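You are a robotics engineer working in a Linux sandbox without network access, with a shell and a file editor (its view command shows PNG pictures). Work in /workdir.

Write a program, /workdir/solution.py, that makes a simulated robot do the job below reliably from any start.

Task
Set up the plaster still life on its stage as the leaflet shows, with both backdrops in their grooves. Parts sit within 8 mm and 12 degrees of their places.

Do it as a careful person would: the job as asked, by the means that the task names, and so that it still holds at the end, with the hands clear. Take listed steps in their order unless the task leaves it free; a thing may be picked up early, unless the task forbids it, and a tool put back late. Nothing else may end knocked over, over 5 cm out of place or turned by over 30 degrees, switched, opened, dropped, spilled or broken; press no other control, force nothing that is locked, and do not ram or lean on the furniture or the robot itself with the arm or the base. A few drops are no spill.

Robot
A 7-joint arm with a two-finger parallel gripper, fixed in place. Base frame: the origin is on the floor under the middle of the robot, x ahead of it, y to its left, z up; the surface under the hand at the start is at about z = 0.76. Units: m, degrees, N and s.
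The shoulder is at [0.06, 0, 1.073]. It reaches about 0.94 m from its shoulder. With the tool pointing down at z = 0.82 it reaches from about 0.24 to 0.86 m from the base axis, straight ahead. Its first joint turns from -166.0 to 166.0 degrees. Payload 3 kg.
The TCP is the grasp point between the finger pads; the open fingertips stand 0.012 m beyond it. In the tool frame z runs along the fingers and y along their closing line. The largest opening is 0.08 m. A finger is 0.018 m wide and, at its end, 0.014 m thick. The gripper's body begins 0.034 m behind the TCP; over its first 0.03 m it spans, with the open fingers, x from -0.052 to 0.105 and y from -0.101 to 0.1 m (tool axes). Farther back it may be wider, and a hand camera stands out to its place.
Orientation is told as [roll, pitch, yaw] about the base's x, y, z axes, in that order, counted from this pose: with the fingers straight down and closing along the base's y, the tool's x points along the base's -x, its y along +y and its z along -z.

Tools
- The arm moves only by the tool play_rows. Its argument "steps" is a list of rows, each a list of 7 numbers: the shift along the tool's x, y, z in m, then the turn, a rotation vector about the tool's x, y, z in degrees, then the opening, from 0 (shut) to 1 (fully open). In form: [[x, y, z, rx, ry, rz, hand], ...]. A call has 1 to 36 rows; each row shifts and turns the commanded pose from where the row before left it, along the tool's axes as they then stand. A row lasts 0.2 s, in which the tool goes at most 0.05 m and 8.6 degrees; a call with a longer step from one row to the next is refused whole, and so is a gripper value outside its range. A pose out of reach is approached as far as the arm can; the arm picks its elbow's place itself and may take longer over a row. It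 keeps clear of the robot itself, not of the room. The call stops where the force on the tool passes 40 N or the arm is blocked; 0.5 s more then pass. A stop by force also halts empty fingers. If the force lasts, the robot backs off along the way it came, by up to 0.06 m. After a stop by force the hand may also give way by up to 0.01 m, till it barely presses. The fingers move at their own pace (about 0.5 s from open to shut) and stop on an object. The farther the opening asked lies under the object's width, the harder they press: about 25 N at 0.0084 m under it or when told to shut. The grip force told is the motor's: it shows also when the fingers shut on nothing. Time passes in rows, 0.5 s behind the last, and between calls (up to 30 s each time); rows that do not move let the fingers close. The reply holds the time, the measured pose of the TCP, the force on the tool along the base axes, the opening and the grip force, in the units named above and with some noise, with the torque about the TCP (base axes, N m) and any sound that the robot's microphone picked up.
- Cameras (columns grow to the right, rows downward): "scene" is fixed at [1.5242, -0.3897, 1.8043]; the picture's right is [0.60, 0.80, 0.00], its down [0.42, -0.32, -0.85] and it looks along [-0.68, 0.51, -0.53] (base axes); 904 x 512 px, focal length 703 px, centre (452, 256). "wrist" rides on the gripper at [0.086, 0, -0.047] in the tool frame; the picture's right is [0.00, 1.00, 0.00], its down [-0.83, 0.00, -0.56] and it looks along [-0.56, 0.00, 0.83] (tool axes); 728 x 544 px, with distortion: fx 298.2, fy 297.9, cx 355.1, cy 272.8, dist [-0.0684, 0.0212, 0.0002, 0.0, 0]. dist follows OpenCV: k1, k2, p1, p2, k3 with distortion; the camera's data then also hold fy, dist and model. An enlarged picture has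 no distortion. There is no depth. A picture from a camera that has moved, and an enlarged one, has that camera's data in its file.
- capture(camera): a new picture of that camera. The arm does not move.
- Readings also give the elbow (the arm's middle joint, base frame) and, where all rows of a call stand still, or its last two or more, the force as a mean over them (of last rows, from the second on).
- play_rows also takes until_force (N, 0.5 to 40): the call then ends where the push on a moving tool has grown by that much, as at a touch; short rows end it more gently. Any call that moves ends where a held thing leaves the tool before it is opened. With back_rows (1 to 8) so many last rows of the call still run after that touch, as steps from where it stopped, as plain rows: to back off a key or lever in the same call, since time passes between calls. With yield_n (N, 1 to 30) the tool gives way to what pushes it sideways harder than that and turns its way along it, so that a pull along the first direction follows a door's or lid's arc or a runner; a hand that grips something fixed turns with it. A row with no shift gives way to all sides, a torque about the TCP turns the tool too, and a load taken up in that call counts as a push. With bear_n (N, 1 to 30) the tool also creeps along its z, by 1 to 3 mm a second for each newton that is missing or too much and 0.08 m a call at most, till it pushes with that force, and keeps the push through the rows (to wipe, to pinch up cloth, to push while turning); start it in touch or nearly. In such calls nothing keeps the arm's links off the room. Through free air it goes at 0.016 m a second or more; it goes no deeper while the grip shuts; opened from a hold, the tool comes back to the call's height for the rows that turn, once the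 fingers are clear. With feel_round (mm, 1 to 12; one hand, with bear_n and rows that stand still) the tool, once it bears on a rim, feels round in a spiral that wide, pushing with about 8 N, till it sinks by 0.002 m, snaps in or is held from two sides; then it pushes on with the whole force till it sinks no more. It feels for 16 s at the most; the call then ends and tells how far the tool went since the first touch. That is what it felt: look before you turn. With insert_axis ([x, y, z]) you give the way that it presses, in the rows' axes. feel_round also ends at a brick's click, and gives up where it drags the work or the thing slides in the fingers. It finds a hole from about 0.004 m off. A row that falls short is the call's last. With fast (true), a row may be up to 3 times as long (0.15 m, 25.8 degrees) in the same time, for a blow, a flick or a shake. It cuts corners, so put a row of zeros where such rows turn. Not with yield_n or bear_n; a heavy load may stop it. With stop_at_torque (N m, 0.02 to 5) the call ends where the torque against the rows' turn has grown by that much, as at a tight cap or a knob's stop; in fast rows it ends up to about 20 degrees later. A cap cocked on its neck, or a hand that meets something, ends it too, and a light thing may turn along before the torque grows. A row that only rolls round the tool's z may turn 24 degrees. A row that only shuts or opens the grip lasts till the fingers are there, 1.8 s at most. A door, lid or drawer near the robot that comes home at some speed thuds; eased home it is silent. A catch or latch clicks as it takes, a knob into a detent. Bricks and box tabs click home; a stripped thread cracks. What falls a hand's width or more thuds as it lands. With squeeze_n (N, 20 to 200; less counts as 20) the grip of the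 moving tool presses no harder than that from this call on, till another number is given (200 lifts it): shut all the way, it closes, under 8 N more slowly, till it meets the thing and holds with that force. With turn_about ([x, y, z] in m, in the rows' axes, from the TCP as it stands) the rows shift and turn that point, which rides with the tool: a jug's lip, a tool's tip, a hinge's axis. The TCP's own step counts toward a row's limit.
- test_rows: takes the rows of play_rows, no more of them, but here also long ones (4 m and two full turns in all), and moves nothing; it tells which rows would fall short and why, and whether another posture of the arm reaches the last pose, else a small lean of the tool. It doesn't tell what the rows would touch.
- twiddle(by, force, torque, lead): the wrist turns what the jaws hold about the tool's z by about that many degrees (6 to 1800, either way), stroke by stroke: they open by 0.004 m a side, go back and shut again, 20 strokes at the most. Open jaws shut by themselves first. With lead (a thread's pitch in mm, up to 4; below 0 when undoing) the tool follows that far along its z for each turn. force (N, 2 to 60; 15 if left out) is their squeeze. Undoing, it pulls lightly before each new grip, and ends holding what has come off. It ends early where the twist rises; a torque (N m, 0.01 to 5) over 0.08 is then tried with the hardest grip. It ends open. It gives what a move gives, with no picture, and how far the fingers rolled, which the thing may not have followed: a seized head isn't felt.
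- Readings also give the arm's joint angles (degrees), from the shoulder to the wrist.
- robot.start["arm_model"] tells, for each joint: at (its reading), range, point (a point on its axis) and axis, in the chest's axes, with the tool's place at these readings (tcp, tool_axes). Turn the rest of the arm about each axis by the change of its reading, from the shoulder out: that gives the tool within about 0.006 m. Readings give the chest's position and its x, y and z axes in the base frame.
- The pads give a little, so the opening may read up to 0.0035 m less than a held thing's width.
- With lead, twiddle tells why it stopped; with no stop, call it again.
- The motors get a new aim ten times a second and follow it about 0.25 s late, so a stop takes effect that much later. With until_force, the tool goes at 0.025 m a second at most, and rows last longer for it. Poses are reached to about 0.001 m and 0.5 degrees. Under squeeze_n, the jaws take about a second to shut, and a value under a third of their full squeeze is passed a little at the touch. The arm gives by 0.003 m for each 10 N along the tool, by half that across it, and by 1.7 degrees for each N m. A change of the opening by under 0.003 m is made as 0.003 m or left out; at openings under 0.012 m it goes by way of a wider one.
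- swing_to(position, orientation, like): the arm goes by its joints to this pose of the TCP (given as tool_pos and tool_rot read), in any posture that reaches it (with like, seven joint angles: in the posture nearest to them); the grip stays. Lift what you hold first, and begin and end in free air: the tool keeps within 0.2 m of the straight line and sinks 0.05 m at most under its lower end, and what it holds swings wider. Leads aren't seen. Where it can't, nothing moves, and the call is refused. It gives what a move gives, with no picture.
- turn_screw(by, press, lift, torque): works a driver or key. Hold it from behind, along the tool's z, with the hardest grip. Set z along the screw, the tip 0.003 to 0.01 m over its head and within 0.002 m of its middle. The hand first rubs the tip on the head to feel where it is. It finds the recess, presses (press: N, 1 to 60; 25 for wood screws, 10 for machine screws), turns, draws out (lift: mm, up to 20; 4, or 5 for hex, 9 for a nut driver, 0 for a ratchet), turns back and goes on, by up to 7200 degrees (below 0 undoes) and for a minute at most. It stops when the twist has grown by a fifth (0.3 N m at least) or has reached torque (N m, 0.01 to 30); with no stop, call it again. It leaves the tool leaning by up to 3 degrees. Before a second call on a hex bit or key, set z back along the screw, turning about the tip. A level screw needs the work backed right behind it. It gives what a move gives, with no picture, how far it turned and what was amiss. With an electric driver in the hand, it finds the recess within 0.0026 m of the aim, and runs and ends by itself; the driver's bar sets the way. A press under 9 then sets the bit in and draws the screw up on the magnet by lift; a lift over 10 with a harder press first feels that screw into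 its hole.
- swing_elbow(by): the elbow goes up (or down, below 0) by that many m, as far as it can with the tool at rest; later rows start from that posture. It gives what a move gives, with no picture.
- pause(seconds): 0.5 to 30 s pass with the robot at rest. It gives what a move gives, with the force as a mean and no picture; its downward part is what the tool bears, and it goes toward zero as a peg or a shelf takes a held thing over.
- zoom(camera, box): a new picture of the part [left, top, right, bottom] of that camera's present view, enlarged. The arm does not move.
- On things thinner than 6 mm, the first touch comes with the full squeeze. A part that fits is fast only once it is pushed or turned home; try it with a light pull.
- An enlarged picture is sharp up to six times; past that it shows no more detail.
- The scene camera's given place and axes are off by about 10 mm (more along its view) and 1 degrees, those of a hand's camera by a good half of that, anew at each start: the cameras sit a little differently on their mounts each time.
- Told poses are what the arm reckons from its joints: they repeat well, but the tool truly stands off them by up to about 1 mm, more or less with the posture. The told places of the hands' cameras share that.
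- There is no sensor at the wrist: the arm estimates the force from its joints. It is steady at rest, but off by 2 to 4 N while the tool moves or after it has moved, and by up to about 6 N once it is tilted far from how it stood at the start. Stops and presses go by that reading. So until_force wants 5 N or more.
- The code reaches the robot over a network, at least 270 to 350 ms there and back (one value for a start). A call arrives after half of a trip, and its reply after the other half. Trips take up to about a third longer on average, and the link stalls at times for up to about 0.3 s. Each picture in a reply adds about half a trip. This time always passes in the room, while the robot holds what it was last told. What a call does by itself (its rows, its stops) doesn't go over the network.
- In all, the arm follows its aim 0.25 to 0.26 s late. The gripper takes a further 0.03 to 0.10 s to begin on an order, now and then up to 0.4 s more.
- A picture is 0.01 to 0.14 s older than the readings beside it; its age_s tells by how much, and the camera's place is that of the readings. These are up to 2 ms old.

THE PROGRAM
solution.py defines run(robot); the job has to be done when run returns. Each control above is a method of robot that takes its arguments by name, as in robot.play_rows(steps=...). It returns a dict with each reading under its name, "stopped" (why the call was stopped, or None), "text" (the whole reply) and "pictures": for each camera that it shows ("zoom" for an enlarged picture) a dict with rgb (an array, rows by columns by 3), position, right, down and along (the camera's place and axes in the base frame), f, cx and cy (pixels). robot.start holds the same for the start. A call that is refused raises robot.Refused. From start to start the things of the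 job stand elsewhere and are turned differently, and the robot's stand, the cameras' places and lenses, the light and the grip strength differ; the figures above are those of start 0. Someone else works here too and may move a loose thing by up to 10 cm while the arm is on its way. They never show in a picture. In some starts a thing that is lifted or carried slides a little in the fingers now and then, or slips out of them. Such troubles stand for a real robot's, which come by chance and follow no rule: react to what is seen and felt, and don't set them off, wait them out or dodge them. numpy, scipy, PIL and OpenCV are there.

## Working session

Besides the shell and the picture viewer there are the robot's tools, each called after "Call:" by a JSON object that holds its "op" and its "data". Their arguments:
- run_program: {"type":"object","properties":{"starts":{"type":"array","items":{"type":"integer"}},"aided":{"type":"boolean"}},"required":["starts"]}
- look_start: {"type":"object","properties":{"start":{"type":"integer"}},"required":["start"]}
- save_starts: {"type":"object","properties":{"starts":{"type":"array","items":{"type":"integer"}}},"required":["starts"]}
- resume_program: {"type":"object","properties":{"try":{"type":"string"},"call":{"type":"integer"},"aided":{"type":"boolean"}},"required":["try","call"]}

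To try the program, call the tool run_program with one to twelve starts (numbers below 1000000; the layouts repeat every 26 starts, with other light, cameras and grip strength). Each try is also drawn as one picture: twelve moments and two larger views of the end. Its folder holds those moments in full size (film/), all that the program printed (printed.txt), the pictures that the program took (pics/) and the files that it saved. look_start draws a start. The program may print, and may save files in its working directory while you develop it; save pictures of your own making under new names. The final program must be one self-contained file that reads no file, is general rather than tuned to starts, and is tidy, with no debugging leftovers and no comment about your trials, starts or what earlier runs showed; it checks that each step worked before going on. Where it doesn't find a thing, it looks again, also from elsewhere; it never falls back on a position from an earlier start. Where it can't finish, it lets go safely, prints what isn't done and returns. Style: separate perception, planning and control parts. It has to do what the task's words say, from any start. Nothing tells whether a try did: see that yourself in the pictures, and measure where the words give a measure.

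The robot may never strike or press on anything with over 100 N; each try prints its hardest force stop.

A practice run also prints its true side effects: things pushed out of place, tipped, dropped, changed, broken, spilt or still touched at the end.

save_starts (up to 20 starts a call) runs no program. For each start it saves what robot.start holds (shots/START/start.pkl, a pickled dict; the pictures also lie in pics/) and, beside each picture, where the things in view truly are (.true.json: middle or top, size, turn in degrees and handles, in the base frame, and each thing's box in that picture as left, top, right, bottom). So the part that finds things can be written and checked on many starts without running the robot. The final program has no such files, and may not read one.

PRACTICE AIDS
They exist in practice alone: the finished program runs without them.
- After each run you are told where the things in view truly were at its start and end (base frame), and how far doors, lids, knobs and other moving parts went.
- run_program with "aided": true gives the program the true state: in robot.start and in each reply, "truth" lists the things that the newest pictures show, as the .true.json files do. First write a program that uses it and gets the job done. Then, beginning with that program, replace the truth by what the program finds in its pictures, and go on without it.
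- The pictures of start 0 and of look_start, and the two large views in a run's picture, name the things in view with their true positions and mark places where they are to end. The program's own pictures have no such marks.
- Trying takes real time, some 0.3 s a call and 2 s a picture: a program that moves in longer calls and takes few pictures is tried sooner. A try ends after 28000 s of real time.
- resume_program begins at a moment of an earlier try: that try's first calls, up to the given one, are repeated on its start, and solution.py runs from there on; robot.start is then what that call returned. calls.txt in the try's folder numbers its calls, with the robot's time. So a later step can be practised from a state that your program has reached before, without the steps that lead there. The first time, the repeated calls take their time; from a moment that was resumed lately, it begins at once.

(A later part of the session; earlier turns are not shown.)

```bash
cd /workdir; cat src/40_kinematics.py src/45_room.py src/50_grasps.py src/55_planner.py
```

```text
# ======================================================================================
# Planning: the arm's kinematics
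# ======================================================================================

STRETCHED_ELBOW = 32.0


class Kinematics:
    """Forward and inverse kinematics of the arm, for many poses at once."""

    def __init__(self, start):
        model = start["arm_model"]
        chest = pose(np.array(start["chest axes"]).T, start["chest position"])
        self.at = np.array(model["at"])
        self.low, self.high = np.array(model["range"]).T
        self.points = apply(chest, model["point"])
        self.axes = unit(np.array(model["axis"]) @ chest[:3, :3].T)
        tool_axes = Rotation.from_matrix(np.array(model["tool_axes"]).T).as_matrix()
        self.tool = chest @ pose(tool_axes, model["tcp"])
        self.shoulder = self.points[1]
        self.cross = np.array([np.cross(np.eye(3), a) for a in self.axes])

    def forward(self, q):
        """Tool poses, joint points and joint axes for joint angles (n, 7)."""
        angle = np.radians(np.atleast_2d(q) - self.at)
        R, p = np.tile(np.eye(3), (len(angle), 1, 1)), np.zeros((len(angle), 3))
        points, axes = [], []
        for i, K in enumerate(self.cross):
            points.append(R @ self.points[i] + p)
            axes.append(R @ self.axes[i])
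            sin, cos = np.sin(angle[:, i, None, None]), np.cos(angle[:, i, None, None])
            R = R @ (np.eye(3) + sin * K + (1 - cos) * (K @ K))
            p = points[-1] - R @ self.points[i]
        return pose(R, p) @ self.tool, np.stack(points, 1), np.stack(axes, 1)

    def _first_guess(self, T):
        out = T[:, :3, 3] - 0.2 * T[:, :3, 2] - self.shoulder
        q = np.tile([0.0, 20.0, 0.0, 100.0, 0.0, 60.0, 0.0], (len(T), 1))
        q[:, 0] = np.degrees(np.arctan2(out[:, 1], out[:, 0]))
        rest = np.swapaxes(self.forward(q)[0][:, :3, :3], 1, 2) @ T[:, :3, :3]
        q[:, 6] = np.degrees(np.arctan2(rest[:, 1, 0] - rest[:, 0, 1], rest[:, 0, 0] + rest[:, 1, 1]))
        return q

    def solve(self, T, guess=None):
        """Elbow-up joint angles for the poses, and the degrees to spare at the tightest joint.

        The spare is negative where a pose is out of reach."""
        T = T.reshape(-1, 4, 4)
        q = self._first_guess(T) if guess is None else np.array(np.broadcast_to(guess, (len(T), 7)))
        low, high = self.low.copy(), self.high
        low[3] = STRETCHED_ELBOW
        for step in range(24):
            now, points, axes = self.forward(q)
            spin = Rotation.from_matrix(T[:, :3, :3] @ np.swapaxes(now[:, :3, :3], 1, 2)).as_rotvec()
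            error = np.hstack([T[:, :3, 3] - now[:, :3, 3], 0.3 * spin])[..., None]
            Jt = np.concatenate([np.cross(axes, now[:, None, :3, 3] - points), 0.3 * axes], 2)
            J = np.swapaxes(Jt, 1, 2)
            wish = np.zeros((len(T), 7, 1))
            if step < 16:
                wish[:, 2, 0] = -0.5 * np.radians(q[:, 2])
            dq = wish + Jt @ np.linalg.solve(J @ Jt + 2e-4 * np.eye(6), error - J @ wish)
            dq = np.degrees(dq[..., 0])
            q += dq * np.minimum(1, 25 / np.maximum(np.abs(dq).max(1, keepdims=True), 1e-9))
            q[:, :6] = np.clip(q[:, :6], low[:6], high[:6])
        middle = (low[6] + high[6]) / 2
        if guess is None:
            q[:, 6] = middle + wrapped(q[:, 6] - middle)
        spare = np.minimum(q - low, high - q).min(1)
        miss = np.linalg.norm(error[..., 0], axis=1)
        return q, np.where(miss < 0.001, spare, -1000 * miss)


# ======================================================================================
# Planning: room to move
# ======================================================================================

FAR = 0.04


class Shape:
    """A body for clearance checks: boxes that fill it, and points along its edges."""

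    def __init__(self, blocks=Blocks(), points=()):
        self.blocks, self.points = blocks, np.reshape(points, (-1, 3))

    def __add__(self, other):
        return Shape(self.blocks + other.blocks, np.vstack([self.points, other.points]))

    def moved(self, T):
        return Shape(self.blocks.moved(T), apply(T, self.points))

    def clearance(self, T, world):
        """The gap to the world with this body at each of the poses; FAR at the most."""
        low, high = self.points.min(0) - FAR, self.points.max(0) + FAR
        gaps = [np.zeros(0)]
        for first in range(0, len(T), 200):
            poses = T[first:first + 200]
            local = apply(inverse(poses), world.points)
            near = np.all((local > low) & (local < high), -1)
            gap = np.full(near.shape, FAR)
            gap[near] = self.blocks.distance(local[near])
            gaps.append(np.minimum(gap.min(1, initial=FAR), world.blocks.distance(apply(poses, self.points)).min(1)))
        return np.concatenate(gaps)


def edge_points(vertices):
    return np.vstack([vertices, Outline(None, 0.008).add_solid(vertices).rows[:, :3]])


def boxy_shape(blocks):
    return Shape(blocks, np.vstack([edge_points(corners) for corners in blocks.corners().reshape(-1, 8, 3)]))


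def hand_shape(opening):
    blocks = hand_blocks(opening)
    return Shape(blocks, blocks.corners())


PART_CORES = {"cube": span((-24, 24), (-24, 24), (-24, 24)), "tube": span((-16, 16), (-16, 16), (-34, 34)),
              "cone": span((-9, 9), (-9, 9), (-40, 0)), "ball": span((-14, 14), (-14, 14), (-14, 14)),
              "prism": span((-15, 15), (-18, 18), (-26, 26))}
SHAPES = {"stage": boxy_shape(STAGE), "board": boxy_shape(BOARD), "leaflet": boxy_shape(LEAFLET_SHEET),
          **{name: boxy_shape(Blocks(np.eye(4), backdrop.half)) for name, backdrop in BACKDROPS.items()},
          **{name: Shape(PART_CORES[name], edge_points(VERTICES[name])) for name in PARTS}}
TABLE_TOP = Shape(span((-3000, 3000), (-3000, 3000), (0, TABLE * 1000)))
UNSEEN = TABLE_TOP.moved(pose(None, 0.27 * UP))
ARM_RADIUS = 0.062


def arm_clearance(kinematics, q, world):
    """The gap between the world and the wrist and forearm, for joint angles (n, 7)."""
    T, joints, _ = kinematics.forward(q)
    elbow, wrist = joints[:, 3], joints[:, 5]
    centres = [apply(T, [0, 0, -0.2]), apply(T, [0, 0, -0.24])]
    centres = np.stack(centres + [wrist + share * (elbow - wrist) for share in (0, 0.15, 0.3, 0.5)], 1)
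    return world.blocks.distance(centres).min(1) - ARM_RADIUS


Held = namedtuple("Held", "name pose")
TABLE_CELLS = grid(np.arange(-1.1, 1.1, 0.02), np.arange(-1.1, 1.1, 0.02), [TABLE])


class Scene:
    """Where the things are, as last seen, and where the table has shown bare."""

    def __init__(self):
        self.poses = {}
        self.held = None
        self.bare = np.zeros(len(TABLE_CELLS), bool)

    def world(self, without=()):
        """All that is in the way. Till the leaflet is found, something as tall may stand anywhere."""
        ground = TABLE_TOP if "leaflet" in self.poses else UNSEEN
        return sum((SHAPES[name].moved(T) for name, T in self.poses.items() if name not in without), ground)

    def screens(self, without=()):
        """The boxes that may hide other things."""
        return self.world(("stage", "board", *without)).blocks[1:]

    def riders(self):
        """The things that stand on the stage."""
        to_stage = inverse(self.poses["stage"])
        return [name for name in PLACES if name in self.poses
                and np.all(np.abs(apply(to_stage, self.poses[name][:3, 3])[:2]) < STAGE.halves[0, :2])]

    def move_stage(self, T):
        shift = T @ inverse(self.poses["stage"])
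        self.poses.update({name: shift @ self.poses[name] for name in self.riders()}, stage=T)

    def table_margin(self, points):
        """How far inside the table's edges the points lie."""
        edges = ConvexHull(TABLE_CELLS[self.bare, :2]).equations
        return -(points[..., :2] @ edges[:, :2].T + edges[:, 2]).max(-1)

    def clutter(self):
        """Whatever else may stand on the table: posts where it has never shown bare."""
        cells = TABLE_CELLS[~self.bare]
        cells = cells[self.table_margin(cells) > 0.02]
        cells = cells[self.world().blocks[1:].distance(cells + 0.015 * UP) > 0.035]
        return Shape(points=[cells + height * UP for height in (0.01, 0.035, 0.06, 0.085)])


# ======================================================================================
# Planning: grasps
# ======================================================================================

DOWN = np.diag([-1.0, 1.0, -1.0])

# A grasp is the tool's pose in the thing's frame. Its pads touch where the thing is `width` thick;
# `span` is the most that the thing measures between the fingers.
Grasp = namedtuple("Grasp", "tool width span cost")


def pinch(point, tilt, back=0.0, spin=0.0):
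    """The tool closing along y on a point, from above but tilted about y, and drawn back a little."""
    return pose(turn(UP, spin) @ turn(EY, tilt) @ DOWN, point) @ pose(None, (0, 0, -back))


def cone_width(height):
    return 0.022 - 0.55 * height


def make_grasps():
    tilts = range(-70, 71, 10)
    grasps = {
        "cube": [Grasp(pinch((0, 0, 0), tilt, back), 0.048, 0.048, 40 * back)
                 for tilt in range(-40, 41, 10) for back in (0.008, 0.014)],
        "tube": [Grasp(pinch((0, 0, z), tilt), 0.042, 0.042, cost)
                 for tilt in tilts for z, cost in ((0.018, 0.0), (0.027, 0.6))],
        "prism": [Grasp(pinch((0, 0, z), tilt, spin=spin), width, width, cost + extra)
                  for tilt in tilts for z, cost in ((0.01, 0.0), (0.019, 0.6))
                  for spin, width, extra in ((0, 0.0416, 0.0), (90, 0.048, 1.5))],
        "cone": [Grasp(pinch((0, 0, z), tilt), cone_width(z - 0.012), cone_width(z - 0.016), cost)
                 for tilt in tilts for z, cost in ((-0.004, 0.0), (0.014, 0.5))],
        "ball": [Grasp(pinch((0, 0, 0), 0, back), 0.044, 0.044, 100 * back) for back in (0.002, 0.006)],
    }
    for name, backdrop in BACKDROPS.items():
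        half_x, half_y, half_z = backdrop.half
        grasps[name] = [Grasp(pinch((x, 0, half_z - depth), tilt), 2 * half_y, 2 * half_y, 25 * abs(x) + cost)
                        for x in np.linspace(-1, 1, 9) * (half_x - 0.016) for tilt in range(-50, 51, 10)
                        for depth, cost in ((0.018, 0.0), (0.011, 0.7))]
    return {name: sorted(each, key=lambda g: g.cost + 4 * g.tool[2, 2]) for name, each in grasps.items()}


def make_symmetries():
    """The turns that leave each thing looking the same."""
    def spins(step):
        return turn(UP, np.arange(0, 360, step))

    def with_flips(rotations):
        return np.concatenate([rotations, rotations @ turn(EX, 180)])

    leans = [turn(EX, a) @ turn(EY, b) for a in (-20, 0, 20) for b in range(-45, 46, 15)]
    rotations = {"cube": Rotation.create_group("O").as_matrix(), "tube": with_flips(spins(10)), "cone": spins(10),
                 "ball": np.concatenate([spins(10) @ lean for lean in leans]), "prism": with_flips(spins(60)),
                 **{name: spins(180) for name in BACKDROPS}}
    return {name: pose(R) for name, R in rotations.items()}


GRASPS = make_grasps()
SYMMETRIES = make_symmetries()


# ======================================================================================
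# Planning: stances, pushes, viewpoints and routes
# ======================================================================================

FINGER_ROOM = 0.007
RELEASE_ROOM = 0.004
LEAST_GAP = 0.0025
LEAST_SPARE = 6.0
STEEPEST_TILT = 68.0
HOVER = 0.06
CRUISE_FLOOR = TABLE + 0.1
CRUISE_GAP = 0.018
EASY_COST = 5.0
CUBE_RUN_UPS = (0.066, 0.08, 0.094)

Stance = namedtuple("Stance", "cost tool joints")
Transfer = namedtuple("Transfer", "cost grasp pick target")
Push = namedtuple("Push", "cost tool joints opening end")
NO_STANCE = Stance(np.inf, None, None)


def way_out(T):
    """Upward, but between the open fingers."""
    y = T[..., :3, 1]
    return unit(UP - y[..., 2:] * y)


def tilt_of(T):
    return angle_between(T[..., :3, 2], -UP)


def cheapest(cost, q, q_now):
    """The number of the best choice, counting also how far the joints have to go."""
    return np.argmin(cost if q_now is None else cost + np.abs(q - q_now).sum(1) / 150)


def misplacement(name, T, goal):
    """How far (m) and how much turned (degrees) a thing is from a goal, or from one that looks the same."""
    goals = goal @ SYMMETRIES[name]
    distance, angle = pose_gap(T, goals)
    if name in ("tube", "cone"):
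        angle = angle_between(T[:3, 2], goals[:, :3, 2])
    return distance[0], 0.0 if name == "ball" else angle.min()


def fingertips_at(rotations, opening, point, inward, floor):
    """Tool poses whose fingertips, no lower than the floor, touch an upright face at a point."""
    tips = apply(pose(rotations), hand_blocks(opening)[[0, FINGER_BLOCKS // 2]].corners())
    depth = tips @ inward
    leading = (depth > depth.max(1, keepdims=True) - 0.001)[..., None]
    position = point - (tips * leading).sum(1) / leading.sum(1)
    position[:, 2] = floor - tips[..., 2].min(1)
    return pose(rotations, position)


class Planner:
    """Chooses what the arm can reach without touching anything that it shouldn't."""

    def __init__(self, kinematics, scene):
        self.kinematics, self.scene = kinematics, scene

    def outward(self, point):
        return unit((point - self.kinematics.shoulder) * [1, 1, 0])

    def surroundings(self, *without):
        return self.scene.world(without), self.scene.clutter()

    def rate(self, T, opening, surroundings, thing):
        """The cost (infinite if impossible) of lowering the hand to each pose at a thing; and the joint angles."""
        world, clutter = surroundings
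        cost, q = np.full(len(T), np.inf), np.zeros((len(T), 7))
        hand = hand_shape(opening)
        k = np.flatnonzero(tilt_of(T) < STEEPEST_TILT)
        k = k[hand.clearance(T[k], world) > LEAST_GAP]
        if not len(k):
            return cost, q
        q[k], spare = self.kinematics.solve(T[k])
        spare = np.minimum(spare, self.kinematics.solve(shifted(T[k], HOVER * UP), q[k])[1])
        way = [shifted(T[k], height * way_out(T[k])) for height in np.linspace(0, HOVER, 4)]
        gap = np.min([hand.clearance(poses, world) for poses in way] + [arm_clearance(self.kinematics, q[k], world)], 0)
        own = np.min([hand.clearance(poses, thing) for poses in way], 0)
        cost[k] = (8 * ramp(gap, 0.014, 0.0) ** 2 + 6 * ramp(spare, 35, 0) ** 2 + (tilt_of(T[k]) / 40) ** 2
                   + 3 * ramp(own, RELEASE_ROOM, 0.0) + 8 * ramp(hand.clearance(T[k], clutter), 0.012, -0.005))
        cost[k[(gap < LEAST_GAP) | (spare < LEAST_SPARE) | (own < 0.0015)]] = np.inf
        return cost, q

    def stance(self, name, T, grasp, room, surroundings, q_now=None):
        """The best of the tool's poses that have this grasp on a thing at T."""
        tools = T @ SYMMETRIES[name] @ grasp.tool
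        cost, q = self.rate(tools, grasp.span + 2 * room, surroundings, SHAPES[name].moved(T))
        k = cheapest(cost, q, q_now)
        return Stance(cost[k], tools[k], q[k])

    def transfer(self, name, source, targets, q_now):
        """The best way to take a thing at the source to one of the targets (pose, cost), or None."""
        around = self.surroundings(name)
        best = Transfer(np.inf, None, None, None)
        for grasp in GRASPS[name]:
            if grasp.cost < best.cost:
                pick = self.stance(name, source, grasp, FINGER_ROOM, around, q_now)
                for target, extra in targets:
                    cost = grasp.cost + pick.cost + extra
                    if cost < best.cost:
                        cost += self.stance(name, target, grasp, RELEASE_ROOM, around).cost
                        best = Transfer(cost, grasp, pick, target) if cost < best.cost else best
        return best if best.grasp else None

    def targets(self, name):
        """Where to set a thing down on the stage, with costs. The cube stops short: it is pushed from there."""
        goal = self.scene.poses["stage"] @ PLACES[name]
        if name == "cube":
            starts = [goal @ pose(None, -run_up * EY) for run_up in CUBE_RUN_UPS]
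            return [(T, 30 * (run_up - CUBE_RUN_UPS[0]) + self.cube_push(T, goal).cost)
                    for T, run_up in zip(starts, CUBE_RUN_UPS)]
        if name in RESTS_ON:
            base = RESTS_ON[name]
            off = self.scene.poses[base][:3, 3] - (self.scene.poses["stage"] @ PLACES[base])[:3, 3]
            goal = shifted(goal, off * [1, 1, 0] * (1.0 if name == "ball" else 0.6))
        return [(goal, 0.0)]

    def rests(self, name, attitudes):
        """Free places on the cast board to set a part down in these attitudes, with costs."""
        board = self.scene.poses["board"]
        spots = apply(board, grid(np.linspace(-0.115, 0.065, 7), [-0.05, -0.025, 0.0], [0]))
        room = self.scene.screens([name]).distance(spots + 0.03 * UP)
        chosen = []
        for k in np.argsort(-np.minimum(room, 0.12) + 0.1 * np.linalg.norm(spots - board[:3, 3], axis=1)):
            if room[k] > 0.045 and all(np.linalg.norm(spots[k] - spots[j]) > 0.055 for j in chosen):
                chosen.append(k)
        return [(pose(R, spots[k] - (VERTICES[name] @ R.T)[:, 2].min() * UP), 0.0)
                for k in chosen[:3] for R in attitudes]

    def push(self, name, T, touches, way, opening, standoff, q_now=None):
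        """The best of the touching poses from which to push a thing at T along the way."""
        around = self.surroundings(name)
        starts, ends = shifted(touches, -standoff * unit(way)), shifted(touches, way)
        cost, q = self.rate(starts, opening, around, SHAPES[name].moved(T))
        cost += self.rate(ends, opening, around, SHAPES[name].moved(shifted(T, way + standoff * unit(way))))[0]
        k = cheapest(cost, q, q_now)
        return Push(cost[k] / 2, starts[k], q[k], opening, ends[k])

    def cube_push(self, T, goal, q_now=None):
        """Pushing the cube to the goal by its front, with the flat back of an open finger."""
        normal = goal[:3, 1]
        way = (goal[:3, 3] - T[:3, 3]) * [1, 1, 0]
        tilts = goal[:3, :3] @ turn(EY, np.arange(-40, 41, 10))
        rotations = np.concatenate([tilts @ DOWN, tilts @ DOWN @ turn(UP, 180)])
        touches = fingertips_at(rotations, FULL_OPENING, T[:3, 3] - 0.024 * normal, normal, STAGE_TOP + 0.034)
        return self.push("cube", T, touches, way, FULL_OPENING, 0.007, q_now)

    def is_easy(self, names):
        """Whether the arm can set all these things on the stage with ease, one after the other."""
        trial = Planner(self.kinematics, deepcopy(self.scene))
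        for name in names:
            around, targets = trial.surroundings(name), trial.targets(name)
            if not any(extra < EASY_COST and trial.stance(name, T, grasp, RELEASE_ROOM, around).cost < EASY_COST
                       for T, extra in targets for grasp in GRASPS[name]):
                return False
            trial.scene.poses[name] = trial.scene.poses["stage"] @ PLACES[name]
        return True

    def stage_wish(self, names):
        """How the stage should be shifted toward the robot for setting these things on it; None if not at all."""
        stage = self.scene.poses["stage"]
        trial = Planner(self.kinematics, deepcopy(self.scene))
        trial.scene.bare[:] = True
        trial.scene.poses = {name: self.scene.poses[name] for name in ["stage", "leaflet"] + self.scene.riders()}
        for nearer in np.arange(0, 0.15, 0.012):
            shift = -nearer * self.outward(stage[:3, 3])
            trial.scene.move_stage(shifted(stage, shift))
            if trial.is_easy(names):
                return shift * (1 + 0.004 / nearer) if nearer else None
        return None

    def stage_push(self, wish):
        """A push on the stage's side, through its middle, that shifts it as near to the wish as can be."""
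        stage = self.scene.poses["stage"]
        outward = self.outward(stage[:3, 3])
        world, clutter = self.surroundings("stage", *self.scene.riders())
        others = Shape(world.blocks[1:], np.vstack([world.points, clutter.points]))
        least_gap = min(0.004, SHAPES["stage"].clearance(stage[None], others)[0] - 0.001)
        leans = turn(np.cross(outward, UP), np.arange(0, 61, 15))
        rotations = np.concatenate([lean @ turn(UP, np.arange(0, 360, 20)) @ DOWN for lean in leans])
        best = Push(np.inf, None, None, 0.0, None)
        for side, slant in grid(np.arange(4) * 90, [-22, -11, 0, 11, 22]):
            normal, direction = (stage[:3, :3] @ turn(UP, side + angle) @ EX for angle in (0, slant))
            lengths = np.linspace(1, 0.3, 5) * min(0.05, 0.8 * (wish @ outward) / min(direction @ outward, -1e-6))
            ends = shifted(stage, lengths[:, None] * direction)
            fine = ((SHAPES["stage"].clearance(ends, others) > least_gap)
                    & (self.scene.table_margin(ends[:, :3, 3]) > 0.07))
            if direction @ outward > -0.3 or not fine.any():
                continue
            way = lengths[fine][0] * direction
            point = stage[:3, 3] - direction * STAGE.halves[0, int(side) // 90 % 2] / (direction @ normal)
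            push = self.push("stage", stage, fingertips_at(rotations, 0.0, point, normal, TABLE + 0.006), way, 0.0, 0.014)
            cost = push.cost + 200 * (np.linalg.norm(wish - way) - way @ -outward)
            best = push._replace(cost=cost) if cost < best.cost else best
        return best

    def viewpoint(self, camera, points, direction, distance, q_now, body, roll=None):
        """A stance whose camera looks at the points from about that direction."""
        target, world, screens = points.mean(0), self.scene.world(), self.scene.screens()
        points = points[screens.distance(points) > 0]
        poses, costs = [], []
        for lean, farther in grid([0, 0.3, 0.7], [0, 0.06, 0.14]):
            sight = unit(unit(direction) + lean * self.outward(target))
            eye = target - (distance + farther) * sight
            hidden = screens.crossed(eye, points).sum() / max(len(points), 1)
            for pitch in (0, -12, -22):
                axes = turn(sight, np.arange(0, 360, 15)) @ axes_from_z(sight, [0.6, 0.8, 0]) @ turn(EX, pitch)
                poses.append(pose(axes, eye) @ inverse(camera.mount))
                costs.append(np.full(len(axes), 600 * lean + 1500 * farther - pitch + 300 * hidden))
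        T = np.concatenate(poses)
        q, spare = self.kinematics.solve(T)
        cost = np.concatenate(costs) + np.abs(q - q_now) @ [1, 1, 1, 1, 1, 1, 0.5]
        if roll is not None:
            cost += 3 * np.abs(q[:, 6] - roll)
        free = ((spare > 12) & (tilt_of(T) < STEEPEST_TILT) & (body.clearance(T, world) > 0.025)
                & (arm_clearance(self.kinematics, q, world) > 0.02)
                & (apply(T, body.points)[..., 2].min(1) > CRUISE_FLOOR))
        k = np.argmin(np.where(free, cost, np.inf))
        return Stance(cost[k], T[k], q[k]) if free[k] else NO_STANCE

    def route(self, start, q_start, goal, q_goal, body):
        """The legs (up, across, down) of a free way for the body between two poses, or None."""
        world = self.scene.world()
        share = np.linspace(0, 1, 40)[:, None]
        joints = q_start + share * (q_goal - q_start)
        direct = pose(self.kinematics.forward(joints)[0][:, :3, :3], (1 - share) * start[:3, 3] + share * goal[:3, 3])
        direct[0], direct[-1] = start, goal
        choices = grid(np.arange(0, 0.26, 0.02), [0, 0.04, 0.1, -0.04], [0, 0.3])
        choices = choices[np.argsort(np.abs(choices) @ [1, 0.7, 0.05])]
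        if pose_gap(start, goal)[1] < 20 and np.linalg.norm(goal[:2, 3] - start[:2, 3]) < 0.03:
            direct = pose(Slerp([0, 1], Rotation.from_matrix([start[:3, :3], goal[:3, :3]]))(share[:, 0]).as_matrix(),
                          direct[:, :3, 3])
            choices = np.vstack([[-1, 0, 0], choices])
        lowest = apply(direct, body.points)[..., 2].min(1, keepdims=True)
        end_gaps = body.clearance(direct[[0, -1]], world) - 0.003
        end_spare = min(0.0, self.kinematics.solve(direct[[0, -1]], joints[[0, -1]])[1].min() - 3)
        for extra, bow, pull in choices:
            lift = np.maximum(CRUISE_FLOOR + extra - lowest, 0)
            across = shifted(direct, lift * UP - self.outward(direct[:, :3, 3]) * (bow * np.sin(np.pi * share) + pull * lift))
            legs = [between(start, across[0], 0.01, 5), across, between(across[-1], goal, 0.01, 5)]
            path = np.concatenate(legs)
            from_ends = np.linalg.norm((path[:, None, :3, 3] - direct[[0, -1], :3, 3]) * [1, 1, 0], axis=2)
            if np.any(body.clearance(path, world) < np.minimum((end_gaps + 0.25 * from_ends).min(1), CRUISE_GAP)):
                continue
            guess = np.concatenate([[q_start] * len(legs[0]), joints, [q_goal] * len(legs[2])])
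            q, spare = self.kinematics.solve(path, guess)
            if spare.min() >= end_spare and arm_clearance(self.kinematics, q, world).min() > 0:
                return legs
        return None
```

```bash
cd /workdir; cat src/60_arm.py src/70_lookout.py
```

```text
# ======================================================================================
# Control: the arm
# ======================================================================================

ROWS_PER_CALL = 36
BRISK, STEADY, SLOW, CREEP = 0.036, 0.02, 0.008, 0.0012
DEGREES_PER_METRE = 220.0
GUARD_FORCE, TOUCH_FORCE = 11.0, 6.0


class Setback(Exception):
    """A step did not go as planned."""


def tool_pose(reply):
    return pose(Rotation.from_euler("xyz", reply["tool_rot"], degrees=True).as_matrix() @ DOWN, reply["tool_pos"])


def paced(start, path, step):
    """Poses along the path, one for each row, that speed up to the step and slow down again."""
    path = np.concatenate([start[None], np.reshape(path, (-1, 4, 4))])
    distance, angle = pose_gap(path[:-1], path[1:])
    along = np.concatenate([[0], np.cumsum(np.maximum(distance, angle / DEGREES_PER_METRE) + 1e-9)])
    n = int(np.ceil(along[-1] / step)) + 2 * (along[-1] > SLOW)
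    speeds = np.minimum(np.minimum(np.arange(1, n + 1), np.arange(n, 0, -1)), 2)
    marks = np.minimum(np.cumsum(speeds) / speeds.sum() * along[-1], along[-1])
    return pose(Slerp(along, Rotation.from_matrix(path[:, :3, :3]))(marks).as_matrix(),
                np.stack([np.interp(marks, along, p) for p in path[:, :3, 3].T], 1))


class Arm:
    """Moves the tool through poses in the base frame, and keeps the latest readings."""

    def __init__(self, robot):
        self.robot = robot
        self.hand = 1.0
        self._note(robot.start)

    def _note(self, reply):
        self.reply = reply
        self.tool, self.joints = tool_pose(reply), np.array(reply["joint angles"], float)
        self.opening, self.force = reply["finger_gap"], np.array(reply["ft_force"], float)

    def play(self, poses, **options):
        """One row for each pose; gives the reason if the arm was stopped on the way."""
        steps = inverse(np.concatenate([self.tool[None], poses[:-1]])) @ poses
        turns = Rotation.from_matrix(steps[:, :3, :3]).as_rotvec(degrees=True)
        rows = np.column_stack([steps[:, :3, 3], turns, np.full(len(steps), self.hand)]).tolist()
        for first in range(0, len(rows), ROWS_PER_CALL):
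            self._note(self.robot.play_rows(steps=rows[first:first + ROWS_PER_CALL], **options))
            if self.reply["stopped"]:
                return self.reply["stopped"]
        return None

    def follow(self, legs, step, **options):
        """Goes along the legs of a way, with one step or one for each leg; gives the reason if it was stopped."""
        poses = [self.tool[None]]
        for leg, leg_step in zip(legs, np.resize(step, len(legs))):
            poses.append(paced(poses[-1][-1], leg, leg_step))
        return self.play(np.concatenate(poses[1:]), **options)

    def move(self, legs, step, **options):
        """Goes along a way that should be free."""
        stopped = self.follow(legs, step, **options)
        if stopped:
            raise Setback(f"the arm was stopped: {stopped}")

    def settle(self, T, distance=0.0006, angle=0.15):
        """Goes the last bit to a pose, till the readings agree with it."""
        for _ in range(2):
            if np.all(np.array(pose_gap(self.tool, T)) < [distance, angle]):
                return
            self.play(np.concatenate([paced(self.tool, T, SLOW), [T, T]]))

    def set_opening(self, opening, **options):
        self.hand = float(np.clip(opening / FULL_OPENING, 0, 1))
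        self.play(np.array([self.tool] * 3), **options)


class Eyes:
    """Takes pictures with the hand camera."""

    def __init__(self, robot, arm):
        self.robot, self.arm = robot, arm
        self.camera = Camera(robot.start["pictures"]["wrist"], arm.tool)

    def wide(self):
        picture = self.robot.capture(camera="wrist")["pictures"]["wrist"]
        return View(picture, self.camera, self.arm.tool, self.arm.opening)

    def close(self, points, border=0.01):
        """An enlarged picture that takes in the points, as far as they are in view."""
        camera = self.camera
        local = apply(inverse(self.arm.tool @ camera.mount @ camera.error), points)
        depth = np.maximum(local[:, 2:], 0.01)
        pixels, margin = camera.centre + camera.f * local[:, :2] / depth, camera.f * border / depth
        low = np.clip((pixels - margin).min(0), 0, camera.size)
        high = np.clip((pixels + margin).max(0), 0, camera.size)
        size = camera.size * np.clip(((high - low) / camera.size).max(), 1 / 5, 0.99)
        corner = np.clip((low + high - size) / 2, 0, camera.size - size)
        box = [int(value) for value in (*corner, *(corner + size))]
        picture = self.robot.zoom(camera="wrist", box=box)["pictures"]["zoom"]
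        return View(picture, camera, self.arm.tool, self.arm.opening)


class Mover:
    """Takes the hand, and what it holds, along free routes."""

    def __init__(self, arm, planner):
        self.arm, self.planner, self.scene = arm, planner, planner.scene

    def body(self):
        hand, held = hand_shape(self.arm.opening), self.scene.held
        return hand + SHAPES[held.name].moved(held.pose) if held else hand

    def _route(self, stance, height):
        goal = shifted(stance.tool, height * way_out(stance.tool))
        q_goal = self.planner.kinematics.solve(goal, stance.joints)[0][0]
        return self.planner.route(self.arm.tool, self.arm.joints, goal, q_goal, self.body())

    def go(self, stance, height=0.0, stop_above=False):
        """Goes to a height above a stance, or only to where the way down to it begins."""
        legs = self._route(stance, height)
        if legs is None:
            raise Setback("there is no free route")
        self.arm.move(legs[:2] if stop_above else legs, [STEADY, BRISK, STEADY])

    def face(self, camera, points, direction, distance, roll=None):
        """Brings the camera to look at the points; tells whether that could be done."""
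        stance = self.planner.viewpoint(camera, points, direction, distance, self.arm.joints, self.body(), roll)
        legs = None if stance.tool is None else self._route(stance, 0.0)
        if legs is not None:
            self.arm.move(legs, [STEADY, BRISK, STEADY])
        return legs is not None

    def slide(self, T, step=SLOW, **options):
        """Goes straight to a pose near the things, and gives up if it meets anything."""
        self.arm.move([between(self.arm.tool, T, 0.01, 5)], step, until_force=GUARD_FORCE, **options)

    def rise(self, height, step=SLOW):
        self.arm.move([shifted(self.arm.tool, height * way_out(self.arm.tool))], step)


# ======================================================================================
# Looking about: keeps the scene up to date
# ======================================================================================

STAGE_SUPPORT, BOARD_SUPPORT, LEAFLET_SUPPORT, BACKDROP_SUPPORT, PART_SUPPORT = 0.33, 0.2, 0.22, 0.22, 0.42

# How the camera leans (outward, sideways), how far off it is and how the wrist is turned.
CALIBRATION_VIEWS = ((0.9, 0.0, 0.45, 0), (0.55, 0.45, 0.36, 70), (0.5, -0.45, 0.36, -80),
                     (0.1, 0.0, 0.3, -170), (0.3, 0.4, 0.3, -120))
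SEARCH_LEANS = ((0.0, 0.5), (0.4, 0.0), (0.0, -0.5), (-0.15, 0.0))
CLOSE_LEANS = ((0.2, 0.45), (0.2, -0.45))


class Lookout:
    """Moves the camera about, and puts what it finds into the scene."""

    def __init__(self, eyes, mover):
        self.eyes, self.mover, self.camera = eyes, mover, eyes.camera
        self.planner, self.scene = mover.planner, mover.scene

    def points_of(self, name):
        return apply(self.scene.poses[name], SHAPES[name].points[::7])

    def screens(self, *without):
        screens, held = self.scene.screens(without), self.scene.held
        return screens + SHAPES[held.name].blocks.moved(self.mover.arm.tool @ held.pose) if held else screens

    def sight(self, point, out, side):
        outward = self.planner.outward(point)
        return out * outward + side * np.cross(UP, outward) - UP

    def views_of(self, points, leans, distance, border):
        """Enlarged pictures of the points, from as many of these sides as can be reached."""
        views = []
        for out, side in leans:
            if self.mover.face(self.camera, points, self.sight(points.mean(0), out, side), distance):
                views.append(self.eyes.close(points, border))
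        if not views:
            raise Setback("there is no place to look from")
        return views

    def overviews(self, azimuths):
        """Wide pictures from high up, toward each of these sides in turn."""
        for azimuth in azimuths:
            way = turn(UP, azimuth) @ EX
            if self.mover.face(self.camera, (0.62 * way + TABLE * UP)[None], 0.25 * way - UP, 0.66, roll=0):
                yield self.eyes.wide()

    def note_table(self, views):
        for view in views:
            near = np.linalg.norm(TABLE_CELLS - view.eye, axis=1) < 1.0
            self.scene.bare[near] |= shows_cloth(view, TABLE_CELLS[near])
        self.scene.bare |= self.scene.world().blocks[1:].distance(TABLE_CELLS) < 0.002

    def survey(self):
        """Finds the stage, the leaflet and the cast board with its backdrops, and calibrates the camera."""
        views = []
        for view in self.overviews((75, 30, 52, 0, -45, 120, -95, 160)):
            views.append(view)
            if len(views) < 2:
                continue
            gauge_colours(self.camera, views[0])
            stage, support = find_stage(views)
            if support < STAGE_SUPPORT:
                continue
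            gauge_colours_on_stage(self.camera, stage, views)
            leaflet, leaflet_support = find_leaflet(views)
            board, board_support = find_board(views, BACKDROPS)
            trace("overview", support, leaflet_support, board_support)
            if leaflet_support > LEAFLET_SUPPORT and board_support > BOARD_SUPPORT / 2:
                break
        else:
            raise Setback("the stage, the cast board and the leaflet were not all found")
        self.scene.poses.update(stage=stage, leaflet=leaflet, board=board)
        self.scene.poses.update({name: board @ backdrop.on_board for name, backdrop in BACKDROPS.items()})
        self.calibrate()
        self.scene.poses["leaflet"] = fit_poses(OUTLINES["leaflet"], leaflet, views, COARSE, ON_LEVEL)[0]
        self.scene.poses["board"] = find_board(views, BACKDROPS)[0]
        self.note_table(views)
        self.search_parts(self.examine_board(list(BACKDROPS), SEARCH_LEANS, 0.3))

    def calibrate(self):
        for _ in range(3):
            stage, points, views = self.scene.poses["stage"], self.points_of("stage"), []
            for out, side, distance, roll in CALIBRATION_VIEWS:
                if self.mover.face(self.camera, points, self.sight(stage[:3, 3], out, side), distance, roll):
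                    views.append(self.eyes.close(points, 0.02))
            stage, support = calibrate(self.camera, stage, views)
            trace("calibration", support, len(views), self.camera.error[:3, 3] * 1000)
            if support > 0.55:
                self.scene.poses["stage"] = stage
                gauge_colours_on_stage(self.camera, stage, views)
                self.note_table(views)
                return
            self.camera.error = np.eye(4)
            self.search_stage()
        raise Setback("the camera could not be calibrated")

    def check_stage(self):
        """Whether the stage shows near where it was, from where the hand is now."""
        stage, screens = self.scene.poses["stage"], self.screens()
        view = self.eyes.close(self.points_of("stage"))
        T, support = best_fit(OUTLINES["stage"], stage @ jolts(0.004), [view], FINE + (0.001,), ON_LEVEL, screens)
        trace("stage", support, (T - stage)[:2, 3] * 1000, wrapped(yaw_of(T) - yaw_of(stage)))
        if support > STAGE_SUPPORT:
            self.scene.move_stage(T)
        return support > STAGE_SUPPORT

    def search_stage(self):
        """Looks for the stage round where it was, then all over."""
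        points = self.points_of("stage")
        for attempt in range(2):
            if attempt == 0:
                views = self.views_of(points, ((0.25, 0.2), (0.25, -0.2)), 0.42, 0.11)
            else:
                views = list(self.overviews((75, 40, 5)))
            stage = self.scene.poses["stage"]
            T, support = find_stage(views, self.screens(*self.scene.riders()), near=stage)
            trace("stage search", support, (T - stage)[:2, 3] * 1000)
            if support > STAGE_SUPPORT:
                self.scene.move_stage(T)
                if "leaflet" in self.scene.poses:
                    self.note_table(views)
                return
        raise Setback("the stage was not found")

    def examine_board(self, standing, leans, radius):
        """Measures the cast board and the backdrops that stand in it; gives the views."""
        poses = self.scene.poses
        points = apply(poses["board"], ring(radius, 0.04, 12) * [1, 0.8, 1])
        views = self.views_of(points, leans, 0.42, 0.0)
        board, support = best_fit(board_outlines(standing), poses["board"] @ jolts(0.01), views, COARSE, ON_LEVEL)
        if support < BOARD_SUPPORT:
            views += list(self.overviews((75, 35)))
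            board, support = find_board(views, standing)
        if support < BOARD_SUPPORT:
            raise Setback("the cast board was not found")
        poses.update({name: board @ BACKDROPS[name].on_board for name in standing})
        poses["board"] = fit_poses(OUTLINES["board"], board, views, FINE, ON_LEVEL, self.screens())[0]
        for name in standing:
            slot = poses["board"] @ BACKDROPS[name].on_board
            T, seen = fit_backdrop(name, slot, views, self.screens(name))
            trace(name, seen, support, (inverse(slot) @ T)[:3, 3] * 1000)
            poses[name] = slot @ pose(None, (inverse(slot) @ T)[:3, 3] * EX)
        self.note_table(views)
        return views

    def search_parts(self, views, centre=None, radius=0.36):
        """Finds in the views the parts whose places are not known."""
        missing = [name for name in PARTS if name not in self.scene.poses
                   and not (self.scene.held and self.scene.held.name == name)]
        centre = self.scene.poses["board"][:3, 3] if centre is None else centre
        screens = self.screens("leaflet")
        solids = self.scene.world().blocks
        if missing:
            spots = plaster_spots(views, centre, radius, screens, solids, len(missing) + 4)
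            for name, (T, support) in find_parts(missing, spots, views, screens).items():
                trace("found", name, support, T[:3, 3])
                if support > PART_SUPPORT:
                    self.scene.poses[name] = T

    def hunt_part(self, name, near):
        """Looks for a part round a point, then round the board, the stage and the leaflet."""
        board, stage, leaflet = (self.scene.poses[thing][:3, 3] for thing in ("board", "stage", "leaflet"))
        places = [(near, 0.2)] if near is not None else []
        places += [(board, 0.3), (stage, 0.26), ((board + stage) / 2, 0.2), (leaflet, 0.26), (1.5 * board - 0.5 * stage, 0.2),
                   (1.7 * stage - 0.7 * board, 0.3)]
        for centre, radius in places:
            centre = np.append(centre[:2], BOARD_TOP)
            views = self.views_of(centre + ring(0.85 * radius, 0.02, 12), SEARCH_LEANS, 0.2 + 0.75 * radius, 0.0)
            self.note_table(views)
            self.search_parts(views, centre, 1.15 * radius)
            if name in self.scene.poses:
                return
        raise Setback(f"the {name} was not found")

    def check_part(self, name, views=None, freedom=FREE):
        """Whether the part shows near where it was; by default from where the hand is now."""
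        T = self.scene.poses[name]
        views = views or [self.eyes.close(self.points_of(name), 0.025)]
        fit, support = follow_part(name, T, views, self.screens(name), freedom)
        trace("check", name, support, (fit - T)[:3, 3] * 1000, pose_gap(fit, T)[1])
        if support > PART_SUPPORT:
            self.scene.poses[name] = fit
        return support > PART_SUPPORT

    def examine_part(self, name):
        """Measures a part from close by, and looks for it if it isn't where it was."""
        near = None
        for _ in range(3):
            if name not in self.scene.poses:
                self.hunt_part(name, near)
            near = self.scene.poses[name][:3, 3]
            views = self.views_of(self.points_of(name), CLOSE_LEANS, 0.27, 0.07)
            if self.check_part(name, views):
                return
            del self.scene.poses[name]
            self.search_parts(views, near, 0.12)
        raise Setback(f"the {name} could not be made out")

    def check_held(self):
        """Measures how the held part sits between the fingers."""
        name, held = self.scene.held
        view = self.eyes.close(apply(self.mover.arm.tool @ held, VERTICES[name]), 0.018)
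        fit, support = follow_held_part(name, held, view)
        trace("held", name, support, (fit - held)[:3, 3] * 1000, pose_gap(fit, held)[1])
        if support > 0.3:
            self.scene.held = Held(name, fit)
```

```bash
cd /workdir; cat src/80_job.py; cat dev/wrap.py dev/head.py dev/x.sh dev/mk.sh
```

```text
# ======================================================================================
# The job
# ======================================================================================

PLACE_DISTANCE, PLACE_ANGLE = 0.006, 9.0
SEATED = 0.004
MOST_SETBACKS = 14


class Job:
    """Sets up the still life, step by step as the leaflet shows."""

    def __init__(self, robot):
        self.scene = Scene()
        self.planner = Planner(Kinematics(robot.start), self.scene)
        self.arm = Arm(robot)
        self.mover = Mover(self.arm, self.planner)
        self.lookout = Lookout(Eyes(robot, self.arm), self.mover)
        self.stage_judged = None

    def in_place(self, name):
        poses = self.scene.poses
        if name not in poses or "stage" not in poses:
            return False
        distance, angle = misplacement(name, poses[name], poses["stage"] @ PLACES[name])
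        return distance < PLACE_DISTANCE and angle < PLACE_ANGLE

    def to_do(self):
        return [name for name in PLACES if not self.in_place(name)]

    def run(self):
        self.lookout.survey()
        setbacks = 0
        while self.to_do() or not self.inspect():
            try:
                self.bring_stage_near()
                self.step(self.to_do()[0])
            except Setback as setback:
                print(f"Setback: {setback}.")
                setbacks += 1
                if setbacks > MOST_SETBACKS:
                    raise
                self.let_go()

    def step(self, name):
        trace("STEP", name)
        if name in BACKDROPS:
            self.set_backdrop(name)
        else:
            self.set_part(name)

    # ---------------------------------------------------------------- the stage

    def bring_stage_near(self):
        """Pushes the stage toward the robot if the steps to come would be out of easy reach."""
        stage = self.scene.poses["stage"]
        if self.stage_judged is not None and pose_gap(stage, self.stage_judged)[0] < 0.008:
            return
        wish = self.planner.stage_wish(self.to_do())
        trace("wish", wish)
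        if wish is not None:
            goal, inward = stage[:3, 3] + wish, unit(wish)
            for _ in range(6):
                wish = goal - self.scene.poses["stage"][:3, 3]
                push = self.planner.stage_push(wish) if wish @ inward > 0.005 else None
                if push is None or push.tool is None:
                    break
                trace("stage push", push.cost, (push.end - push.tool)[:3, 3] * 1000, tilt_of(push.tool), push.joints[3])
                self.arm.set_opening(push.opening)
                self.mover.go(push, HOVER)
                if self.lookout.check_stage():
                    self.shove(push, 25.0)
                self.lookout.search_stage()
        self.stage_judged = self.scene.poses["stage"]

    def shove(self, push, force):
        """Lowers the fingertips beside a thing, pushes it, and draws back and up."""
        self.mover.slide(push.tool)
        self.arm.follow([push.end], 0.003, until_force=force)
        back = unit(push.tool[:3, 3] - push.end[:3, 3])
        self.arm.move([shifted(self.arm.tool, 0.006 * back), shifted(self.arm.tool, 0.006 * back + HOVER * UP)], SLOW)

    # ---------------------------------------------------------------- taking and letting go

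    def take(self, name, grasp):
        """From above the thing: lowers the open hand, grips, checks the grip and lifts."""
        tools = self.scene.poses[name] @ self.turn_of(name, self.scene.poses[name], grasp.tool) @ grasp.tool
        self.mover.slide(shifted(tools, 0.035 * way_out(tools)))
        self.mover.slide(tools)
        self.arm.settle(tools)
        held = inverse(self.arm.tool) @ self.scene.poses[name]
        self.arm.set_opening(0.0)
        trace("grip", name, self.arm.opening, grasp.width, self.arm.force)
        if not -0.006 < self.arm.opening - grasp.width < 0.006 or self.arm.opening < 0.002:
            self.arm.set_opening(grasp.span + 2 * FINGER_ROOM)
            raise Setback(f"the fingers did not close on the {name} as expected")
        held[1, 3] = 0.0
        self.scene.held, self.grasp = Held(name, held), grasp
        del self.scene.poses[name]
        self.arm.move([shifted(self.arm.tool, 0.016 * UP), shifted(self.arm.tool, 0.04 * UP)], [0.004, SLOW])

    def turn_of(self, name, T, grasp_tool):
        """Of the thing's like-looking turns, the one for which the grasp is nearest to the hand's attitude."""
        angle = pose_gap(T @ SYMMETRIES[name] @ grasp_tool, self.arm.tool)[1]
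        return SYMMETRIES[name][np.argmin(angle)]

    def holds(self):
        return self.scene.held is not None and self.arm.opening > max(0.002, 0.4 * self.grasp.width)

    def release(self):
        name, held = self.scene.held
        self.scene.poses[name] = self.arm.tool @ held
        self.scene.held = None
        self.arm.set_opening(max(self.arm.opening, self.grasp.span) + 2 * RELEASE_ROOM)
        self.mover.rise(HOVER)

    def carry_to(self, target, hover):
        """Brings the held thing above its target, a function of the scene; gives the tool's pose there."""
        name = self.scene.held.name
        for arrived in (False, True, True, True):
            grasp = self.grasp._replace(tool=inverse(self.scene.held.pose))
            stance = self.planner.stance(name, target(), grasp, RELEASE_ROOM, self.planner.surroundings(), self.arm.joints)
            trace("carry", stance.cost, tilt_of(stance.tool), stance.joints[3])
            if not np.isfinite(stance.cost):
                raise Setback(f"the {name} can't be set down as it is held")
            distance, angle = pose_gap(shifted(stance.tool, hover * way_out(stance.tool)), self.arm.tool)
            if distance < 0.004 and angle < 3:
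                break
            self.mover.go(stance, hover, stop_above=not arrived)
            if not self.holds():
                raise Setback(f"the {name} slipped out of the fingers")
            if self.on_stage(target()) and not self.lookout.check_stage():
                self.lookout.search_stage()
            if name in PARTS:
                self.lookout.check_held()
        return stance.tool

    def on_stage(self, T):
        return np.all(np.abs(apply(inverse(self.scene.poses["stage"]), T[:3, 3])[:2]) < STAGE.halves[0, :2])

    def let_go(self):
        """After a setback: frees the hand, setting down what it still holds, and draws it up."""
        if self.holds():
            name = self.scene.held.name
            if name in BACKDROPS:
                self.insert(lambda: self.scene.poses["board"] @ BACKDROPS[name].on_board)
            else:
                self.set_down(lambda: self.taken_from)
            return
        if self.scene.held:
            self.last_near = self.arm.tool[:3, 3]
            self.scene.held = None
        self.arm.follow([shifted(self.arm.tool, 0.05 * way_out(self.arm.tool))], SLOW)

    # ---------------------------------------------------------------- the backdrops

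    def set_backdrop(self, name):
        standing = [other for other in BACKDROPS if other not in self.scene.riders()]
        self.lookout.examine_board(standing, CLOSE_LEANS, 0.19)
        plan = self.planner.transfer(name, self.scene.poses[name], self.planner.targets(name), self.arm.joints)
        if plan is None:
            raise Setback(f"there is no way to move the {name}")
        trace("plan", plan.cost, plan.grasp.tool[:3, 3], tilt_of(plan.pick.tool))
        self.arm.set_opening(plan.grasp.span + 2 * FINGER_ROOM)
        self.mover.go(plan.pick, 0.04)
        self.take(name, plan.grasp)
        self.scene.held = Held(name, inverse(plan.grasp.tool))
        self.insert(lambda: self.scene.poses["stage"] @ PLACES[name])

    def insert(self, slot):
        """Lowers the held backdrop into a groove, feeling for it if need be, and lets go."""
        name = self.scene.held.name
        for attempt in range(3):
            seated = self.carry_to(slot, GROOVE_DEPTH + 0.012)
            above = shifted(seated, (GROOVE_DEPTH + 0.004) * UP)
            self.mover.slide(above, 0.004)
            self.arm.settle(above)
            self.arm.follow([shifted(above, -(GROOVE_DEPTH + 0.006) * UP)], CREEP, until_force=TOUCH_FORCE)
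            trace("down", (inverse(seated) @ self.arm.tool)[:3, 3] * 1000, self.arm.force)
            if self.arm.tool[2, 3] - seated[2, 3] > SEATED:
                self.arm.play(np.array([self.arm.tool] * 5), bear_n=8, feel_round=4,
                              insert_axis=(-self.arm.tool[2, :3]).tolist())
                trace("felt", (inverse(seated) @ self.arm.tool)[:3, 3] * 1000, self.arm.force, self.arm.reply["stopped"])
            if self.arm.tool[2, 3] - seated[2, 3] < SEATED:
                self.arm.follow([shifted(self.arm.tool, -0.003 * UP)], CREEP, until_force=TOUCH_FORCE)
                self.release()
                self.scene.poses[name] = slot()
                return
            self.arm.move([shifted(self.arm.tool, 0.02 * UP)], SLOW)
        raise Setback(f"the {name} did not go into its groove")

    # ---------------------------------------------------------------- the plaster parts

    def set_part(self, name):
        self.arm.set_opening(FULL_OPENING)
        self.lookout.examine_part(name)
        source = self.scene.poses[name]
        if name == "cube" and self.cube_is_pushable():
            return self.push_cube()
        plan = self.planner.transfer(name, source, self.planner.targets(name), self.arm.joints)
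        direct = plan is not None and (plan.cost < 9 or not self.needs_standing_up(name))
        if not direct:
            upright = self.scene.poses["board"][:3, :3] @ turn(UP, [0, 40] if name in ("cube", "prism") else [0])
            plan = self.planner.transfer(name, source, self.planner.rests(name, upright), self.arm.joints) or plan
        if plan is None:
            raise Setback(f"there is no way to move the {name}")
        trace("plan", direct, plan.cost, plan.grasp.tool[:3, 3], tilt_of(plan.pick.tool), plan.pick.joints[3])
        self.arm.set_opening(plan.grasp.span + 2 * FINGER_ROOM)
        self.mover.go(plan.pick, HOVER)
        if not self.lookout.check_part(name, freedom=ON_LEVEL):
            raise Setback(f"the {name} is not where it was")
        self.taken_from = self.scene.poses[name]
        self.take(name, plan.grasp)
        if self.on_stage(plan.target):
            on_stage = inverse(self.scene.poses["stage"]) @ plan.target
            self.set_down(lambda: self.scene.poses["stage"] @ on_stage)
            if name == "cube" and self.cube_is_pushable():
                self.push_cube()
        else:
            self.set_down(lambda: plan.target)

    def needs_standing_up(self, name):
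        return name not in ("cube", "ball") and abs(self.scene.poses[name][2, 2]) < 0.98

    def set_down(self, target):
        name = self.scene.held.name
        tool = self.carry_to(target, 0.025)
        self.mover.slide(shifted(tool, 0.006 * UP), 0.004)
        press = 0.0 if name == "ball" else 0.0015
        self.arm.follow([shifted(tool, -press * UP)], CREEP, until_force=TOUCH_FORCE)
        trace("set down", (self.arm.tool - tool)[:3, 3] * 1000, self.arm.force)
        self.release()
        self.scene.poses[name] = target()
        if not self.lookout.check_part(name, freedom=ON_LEVEL):
            self.lookout.examine_part(name)
        trace("placed", name, misplacement(name, self.scene.poses[name], target()))

    def cube_is_pushable(self):
        """Whether the cube stands on the stage, in line before its square."""
        goal = self.scene.poses["stage"] @ PLACES["cube"]
        side, short, height = apply(inverse(goal), self.scene.poses["cube"][:3, 3])
        angle = misplacement("cube", self.scene.poses["cube"], goal)[1]
        return -0.11 < short < 0 and abs(side) < 0.004 - 0.3 * short and abs(height) < 0.006 and angle < 25

    def push_cube(self):
        """Slides the cube into the corner between the backdrops, where the hand has no room to hold it."""
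        self.arm.set_opening(FULL_OPENING)
        for _ in range(4):
            goal, cube = self.scene.poses["stage"] @ PLACES["cube"], self.scene.poses["cube"]
            way = goal[:3, 3] - cube[:3, 3]
            if way @ goal[:3, 1] < 0.002 or not self.cube_is_pushable():
                break
            if np.linalg.norm(way) > 0.03:
                goal = shifted(goal, -0.018 * goal[:3, 1])
            push = self.planner.cube_push(cube, goal, self.arm.joints)
            if not np.isfinite(push.cost):
                raise Setback("the cube can't be pushed to its place")
            self.mover.go(push, 0.03)
            self.shove(push, GUARD_FORCE)
            self.scene.poses["cube"] = goal
            if not self.lookout.check_stage():
                self.lookout.search_stage()
            if not self.lookout.check_part("cube", freedom=ON_LEVEL):
                self.lookout.examine_part("cube")
            trace("pushed", (inverse(self.scene.poses["stage"] @ PLACES["cube"]) @ self.scene.poses["cube"])[:3, 3] * 1000)

    # ---------------------------------------------------------------- the end

    def inspect(self):
        """Looks over the finished stage; tells whether all is in place."""
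        self.arm.set_opening(FULL_OPENING)
        self.lookout.views_of(self.lookout.points_of("stage"), CLOSE_LEANS[:1], 0.36, 0.03)
        return True


def run(robot):
    job = Job(robot)
    try:
        job.run()
    except Setback as setback:
        print(f"Gave up: {setback}.")
    print("Not done: " + ", ".join(job.to_do()) + "." if job.to_do() else "The still life is set up.")


import inspect as _inspect, traceback as _tb
_LOG=[]; _STATE={'t':0,'calls':0}
def _fmt(x):
    if isinstance(x,np.ndarray): return np.array2string(x,precision=3 if np.abs(x).max()<1.5 else 1,suppress_small=True,separator=',').replace(' ','')
    if isinstance(x,(float,np.floating)): return '%.3g'%x
    if isinstance(x,tuple): return '('+','.join(map(_fmt,x))+')'
    return str(x)[:90]
def trace(*a): _STATE['f'].write('%4d %4.0fs '%(_STATE['calls'],_STATE['t'])+' '.join(map(_fmt,a))+'\n'); _STATE['f'].flush()
class _Proxy:
    def __init__(s,r): s.r=r; s.start=r.start; s.Refused=r.Refused
    def __getattr__(s,n):
        def call(**kw):
            rep=getattr(s.r,n)(**kw); _STATE['calls']+=1; _STATE['t']=rep.get('time_s',_STATE['t']); job=_STATE['job']
            if n in('capture','zoom'):
                _LOG.append(dict(call=_STATE['calls'],who=[f.function for f in _inspect.stack(0)[1:7]],tool=job.arm.tool,opening=job.arm.opening,truth=rep.get('truth'),
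                    poses=dict(job.scene.poses),held=job.scene.held and tuple(job.scene.held),camera=dict(job.lookout.camera.__dict__)))
            elif rep.get('stopped') and 'as much as was asked' not in rep['stopped']: trace('STOP',rep['stopped'])
            return rep
        return call
_Job=Job; _run=run
class Job(_Job):
    def __init__(s,robot): _STATE['job']=s; super().__init__(robot)
_print=print
def print(*a): _print(*a); trace('PRINT',*a)
def run(robot):
    _STATE['f']=open('trace.txt','w'); t0=time.time()
    try: _run(_Proxy(robot))
    except Exception: _STATE['f'].write(_tb.format_exc()); raise
    finally:
        trace('real',time.time()-t0,'cpu',time.process_time()); pickle.dump((_LOG,_STATE['job'].scene.bare),open('log.pkl','wb'))
import numpy as np, cv2, time, pickle, json
from collections import namedtuple
from copy import deepcopy
from itertools import product
from scipy import ndimage
from scipy.sparse import csr_matrix
from scipy.spatial import ConvexHull
from scipy.spatial.transform import Rotation, Slerp
def trace(*a): pass
cd /workdir; sh dev/mk.sh; cat dev/k.py dev/$1 > solution.py
cd /workdir; cat dev/head.py src/[1-8]*.py > dev/k.py
```

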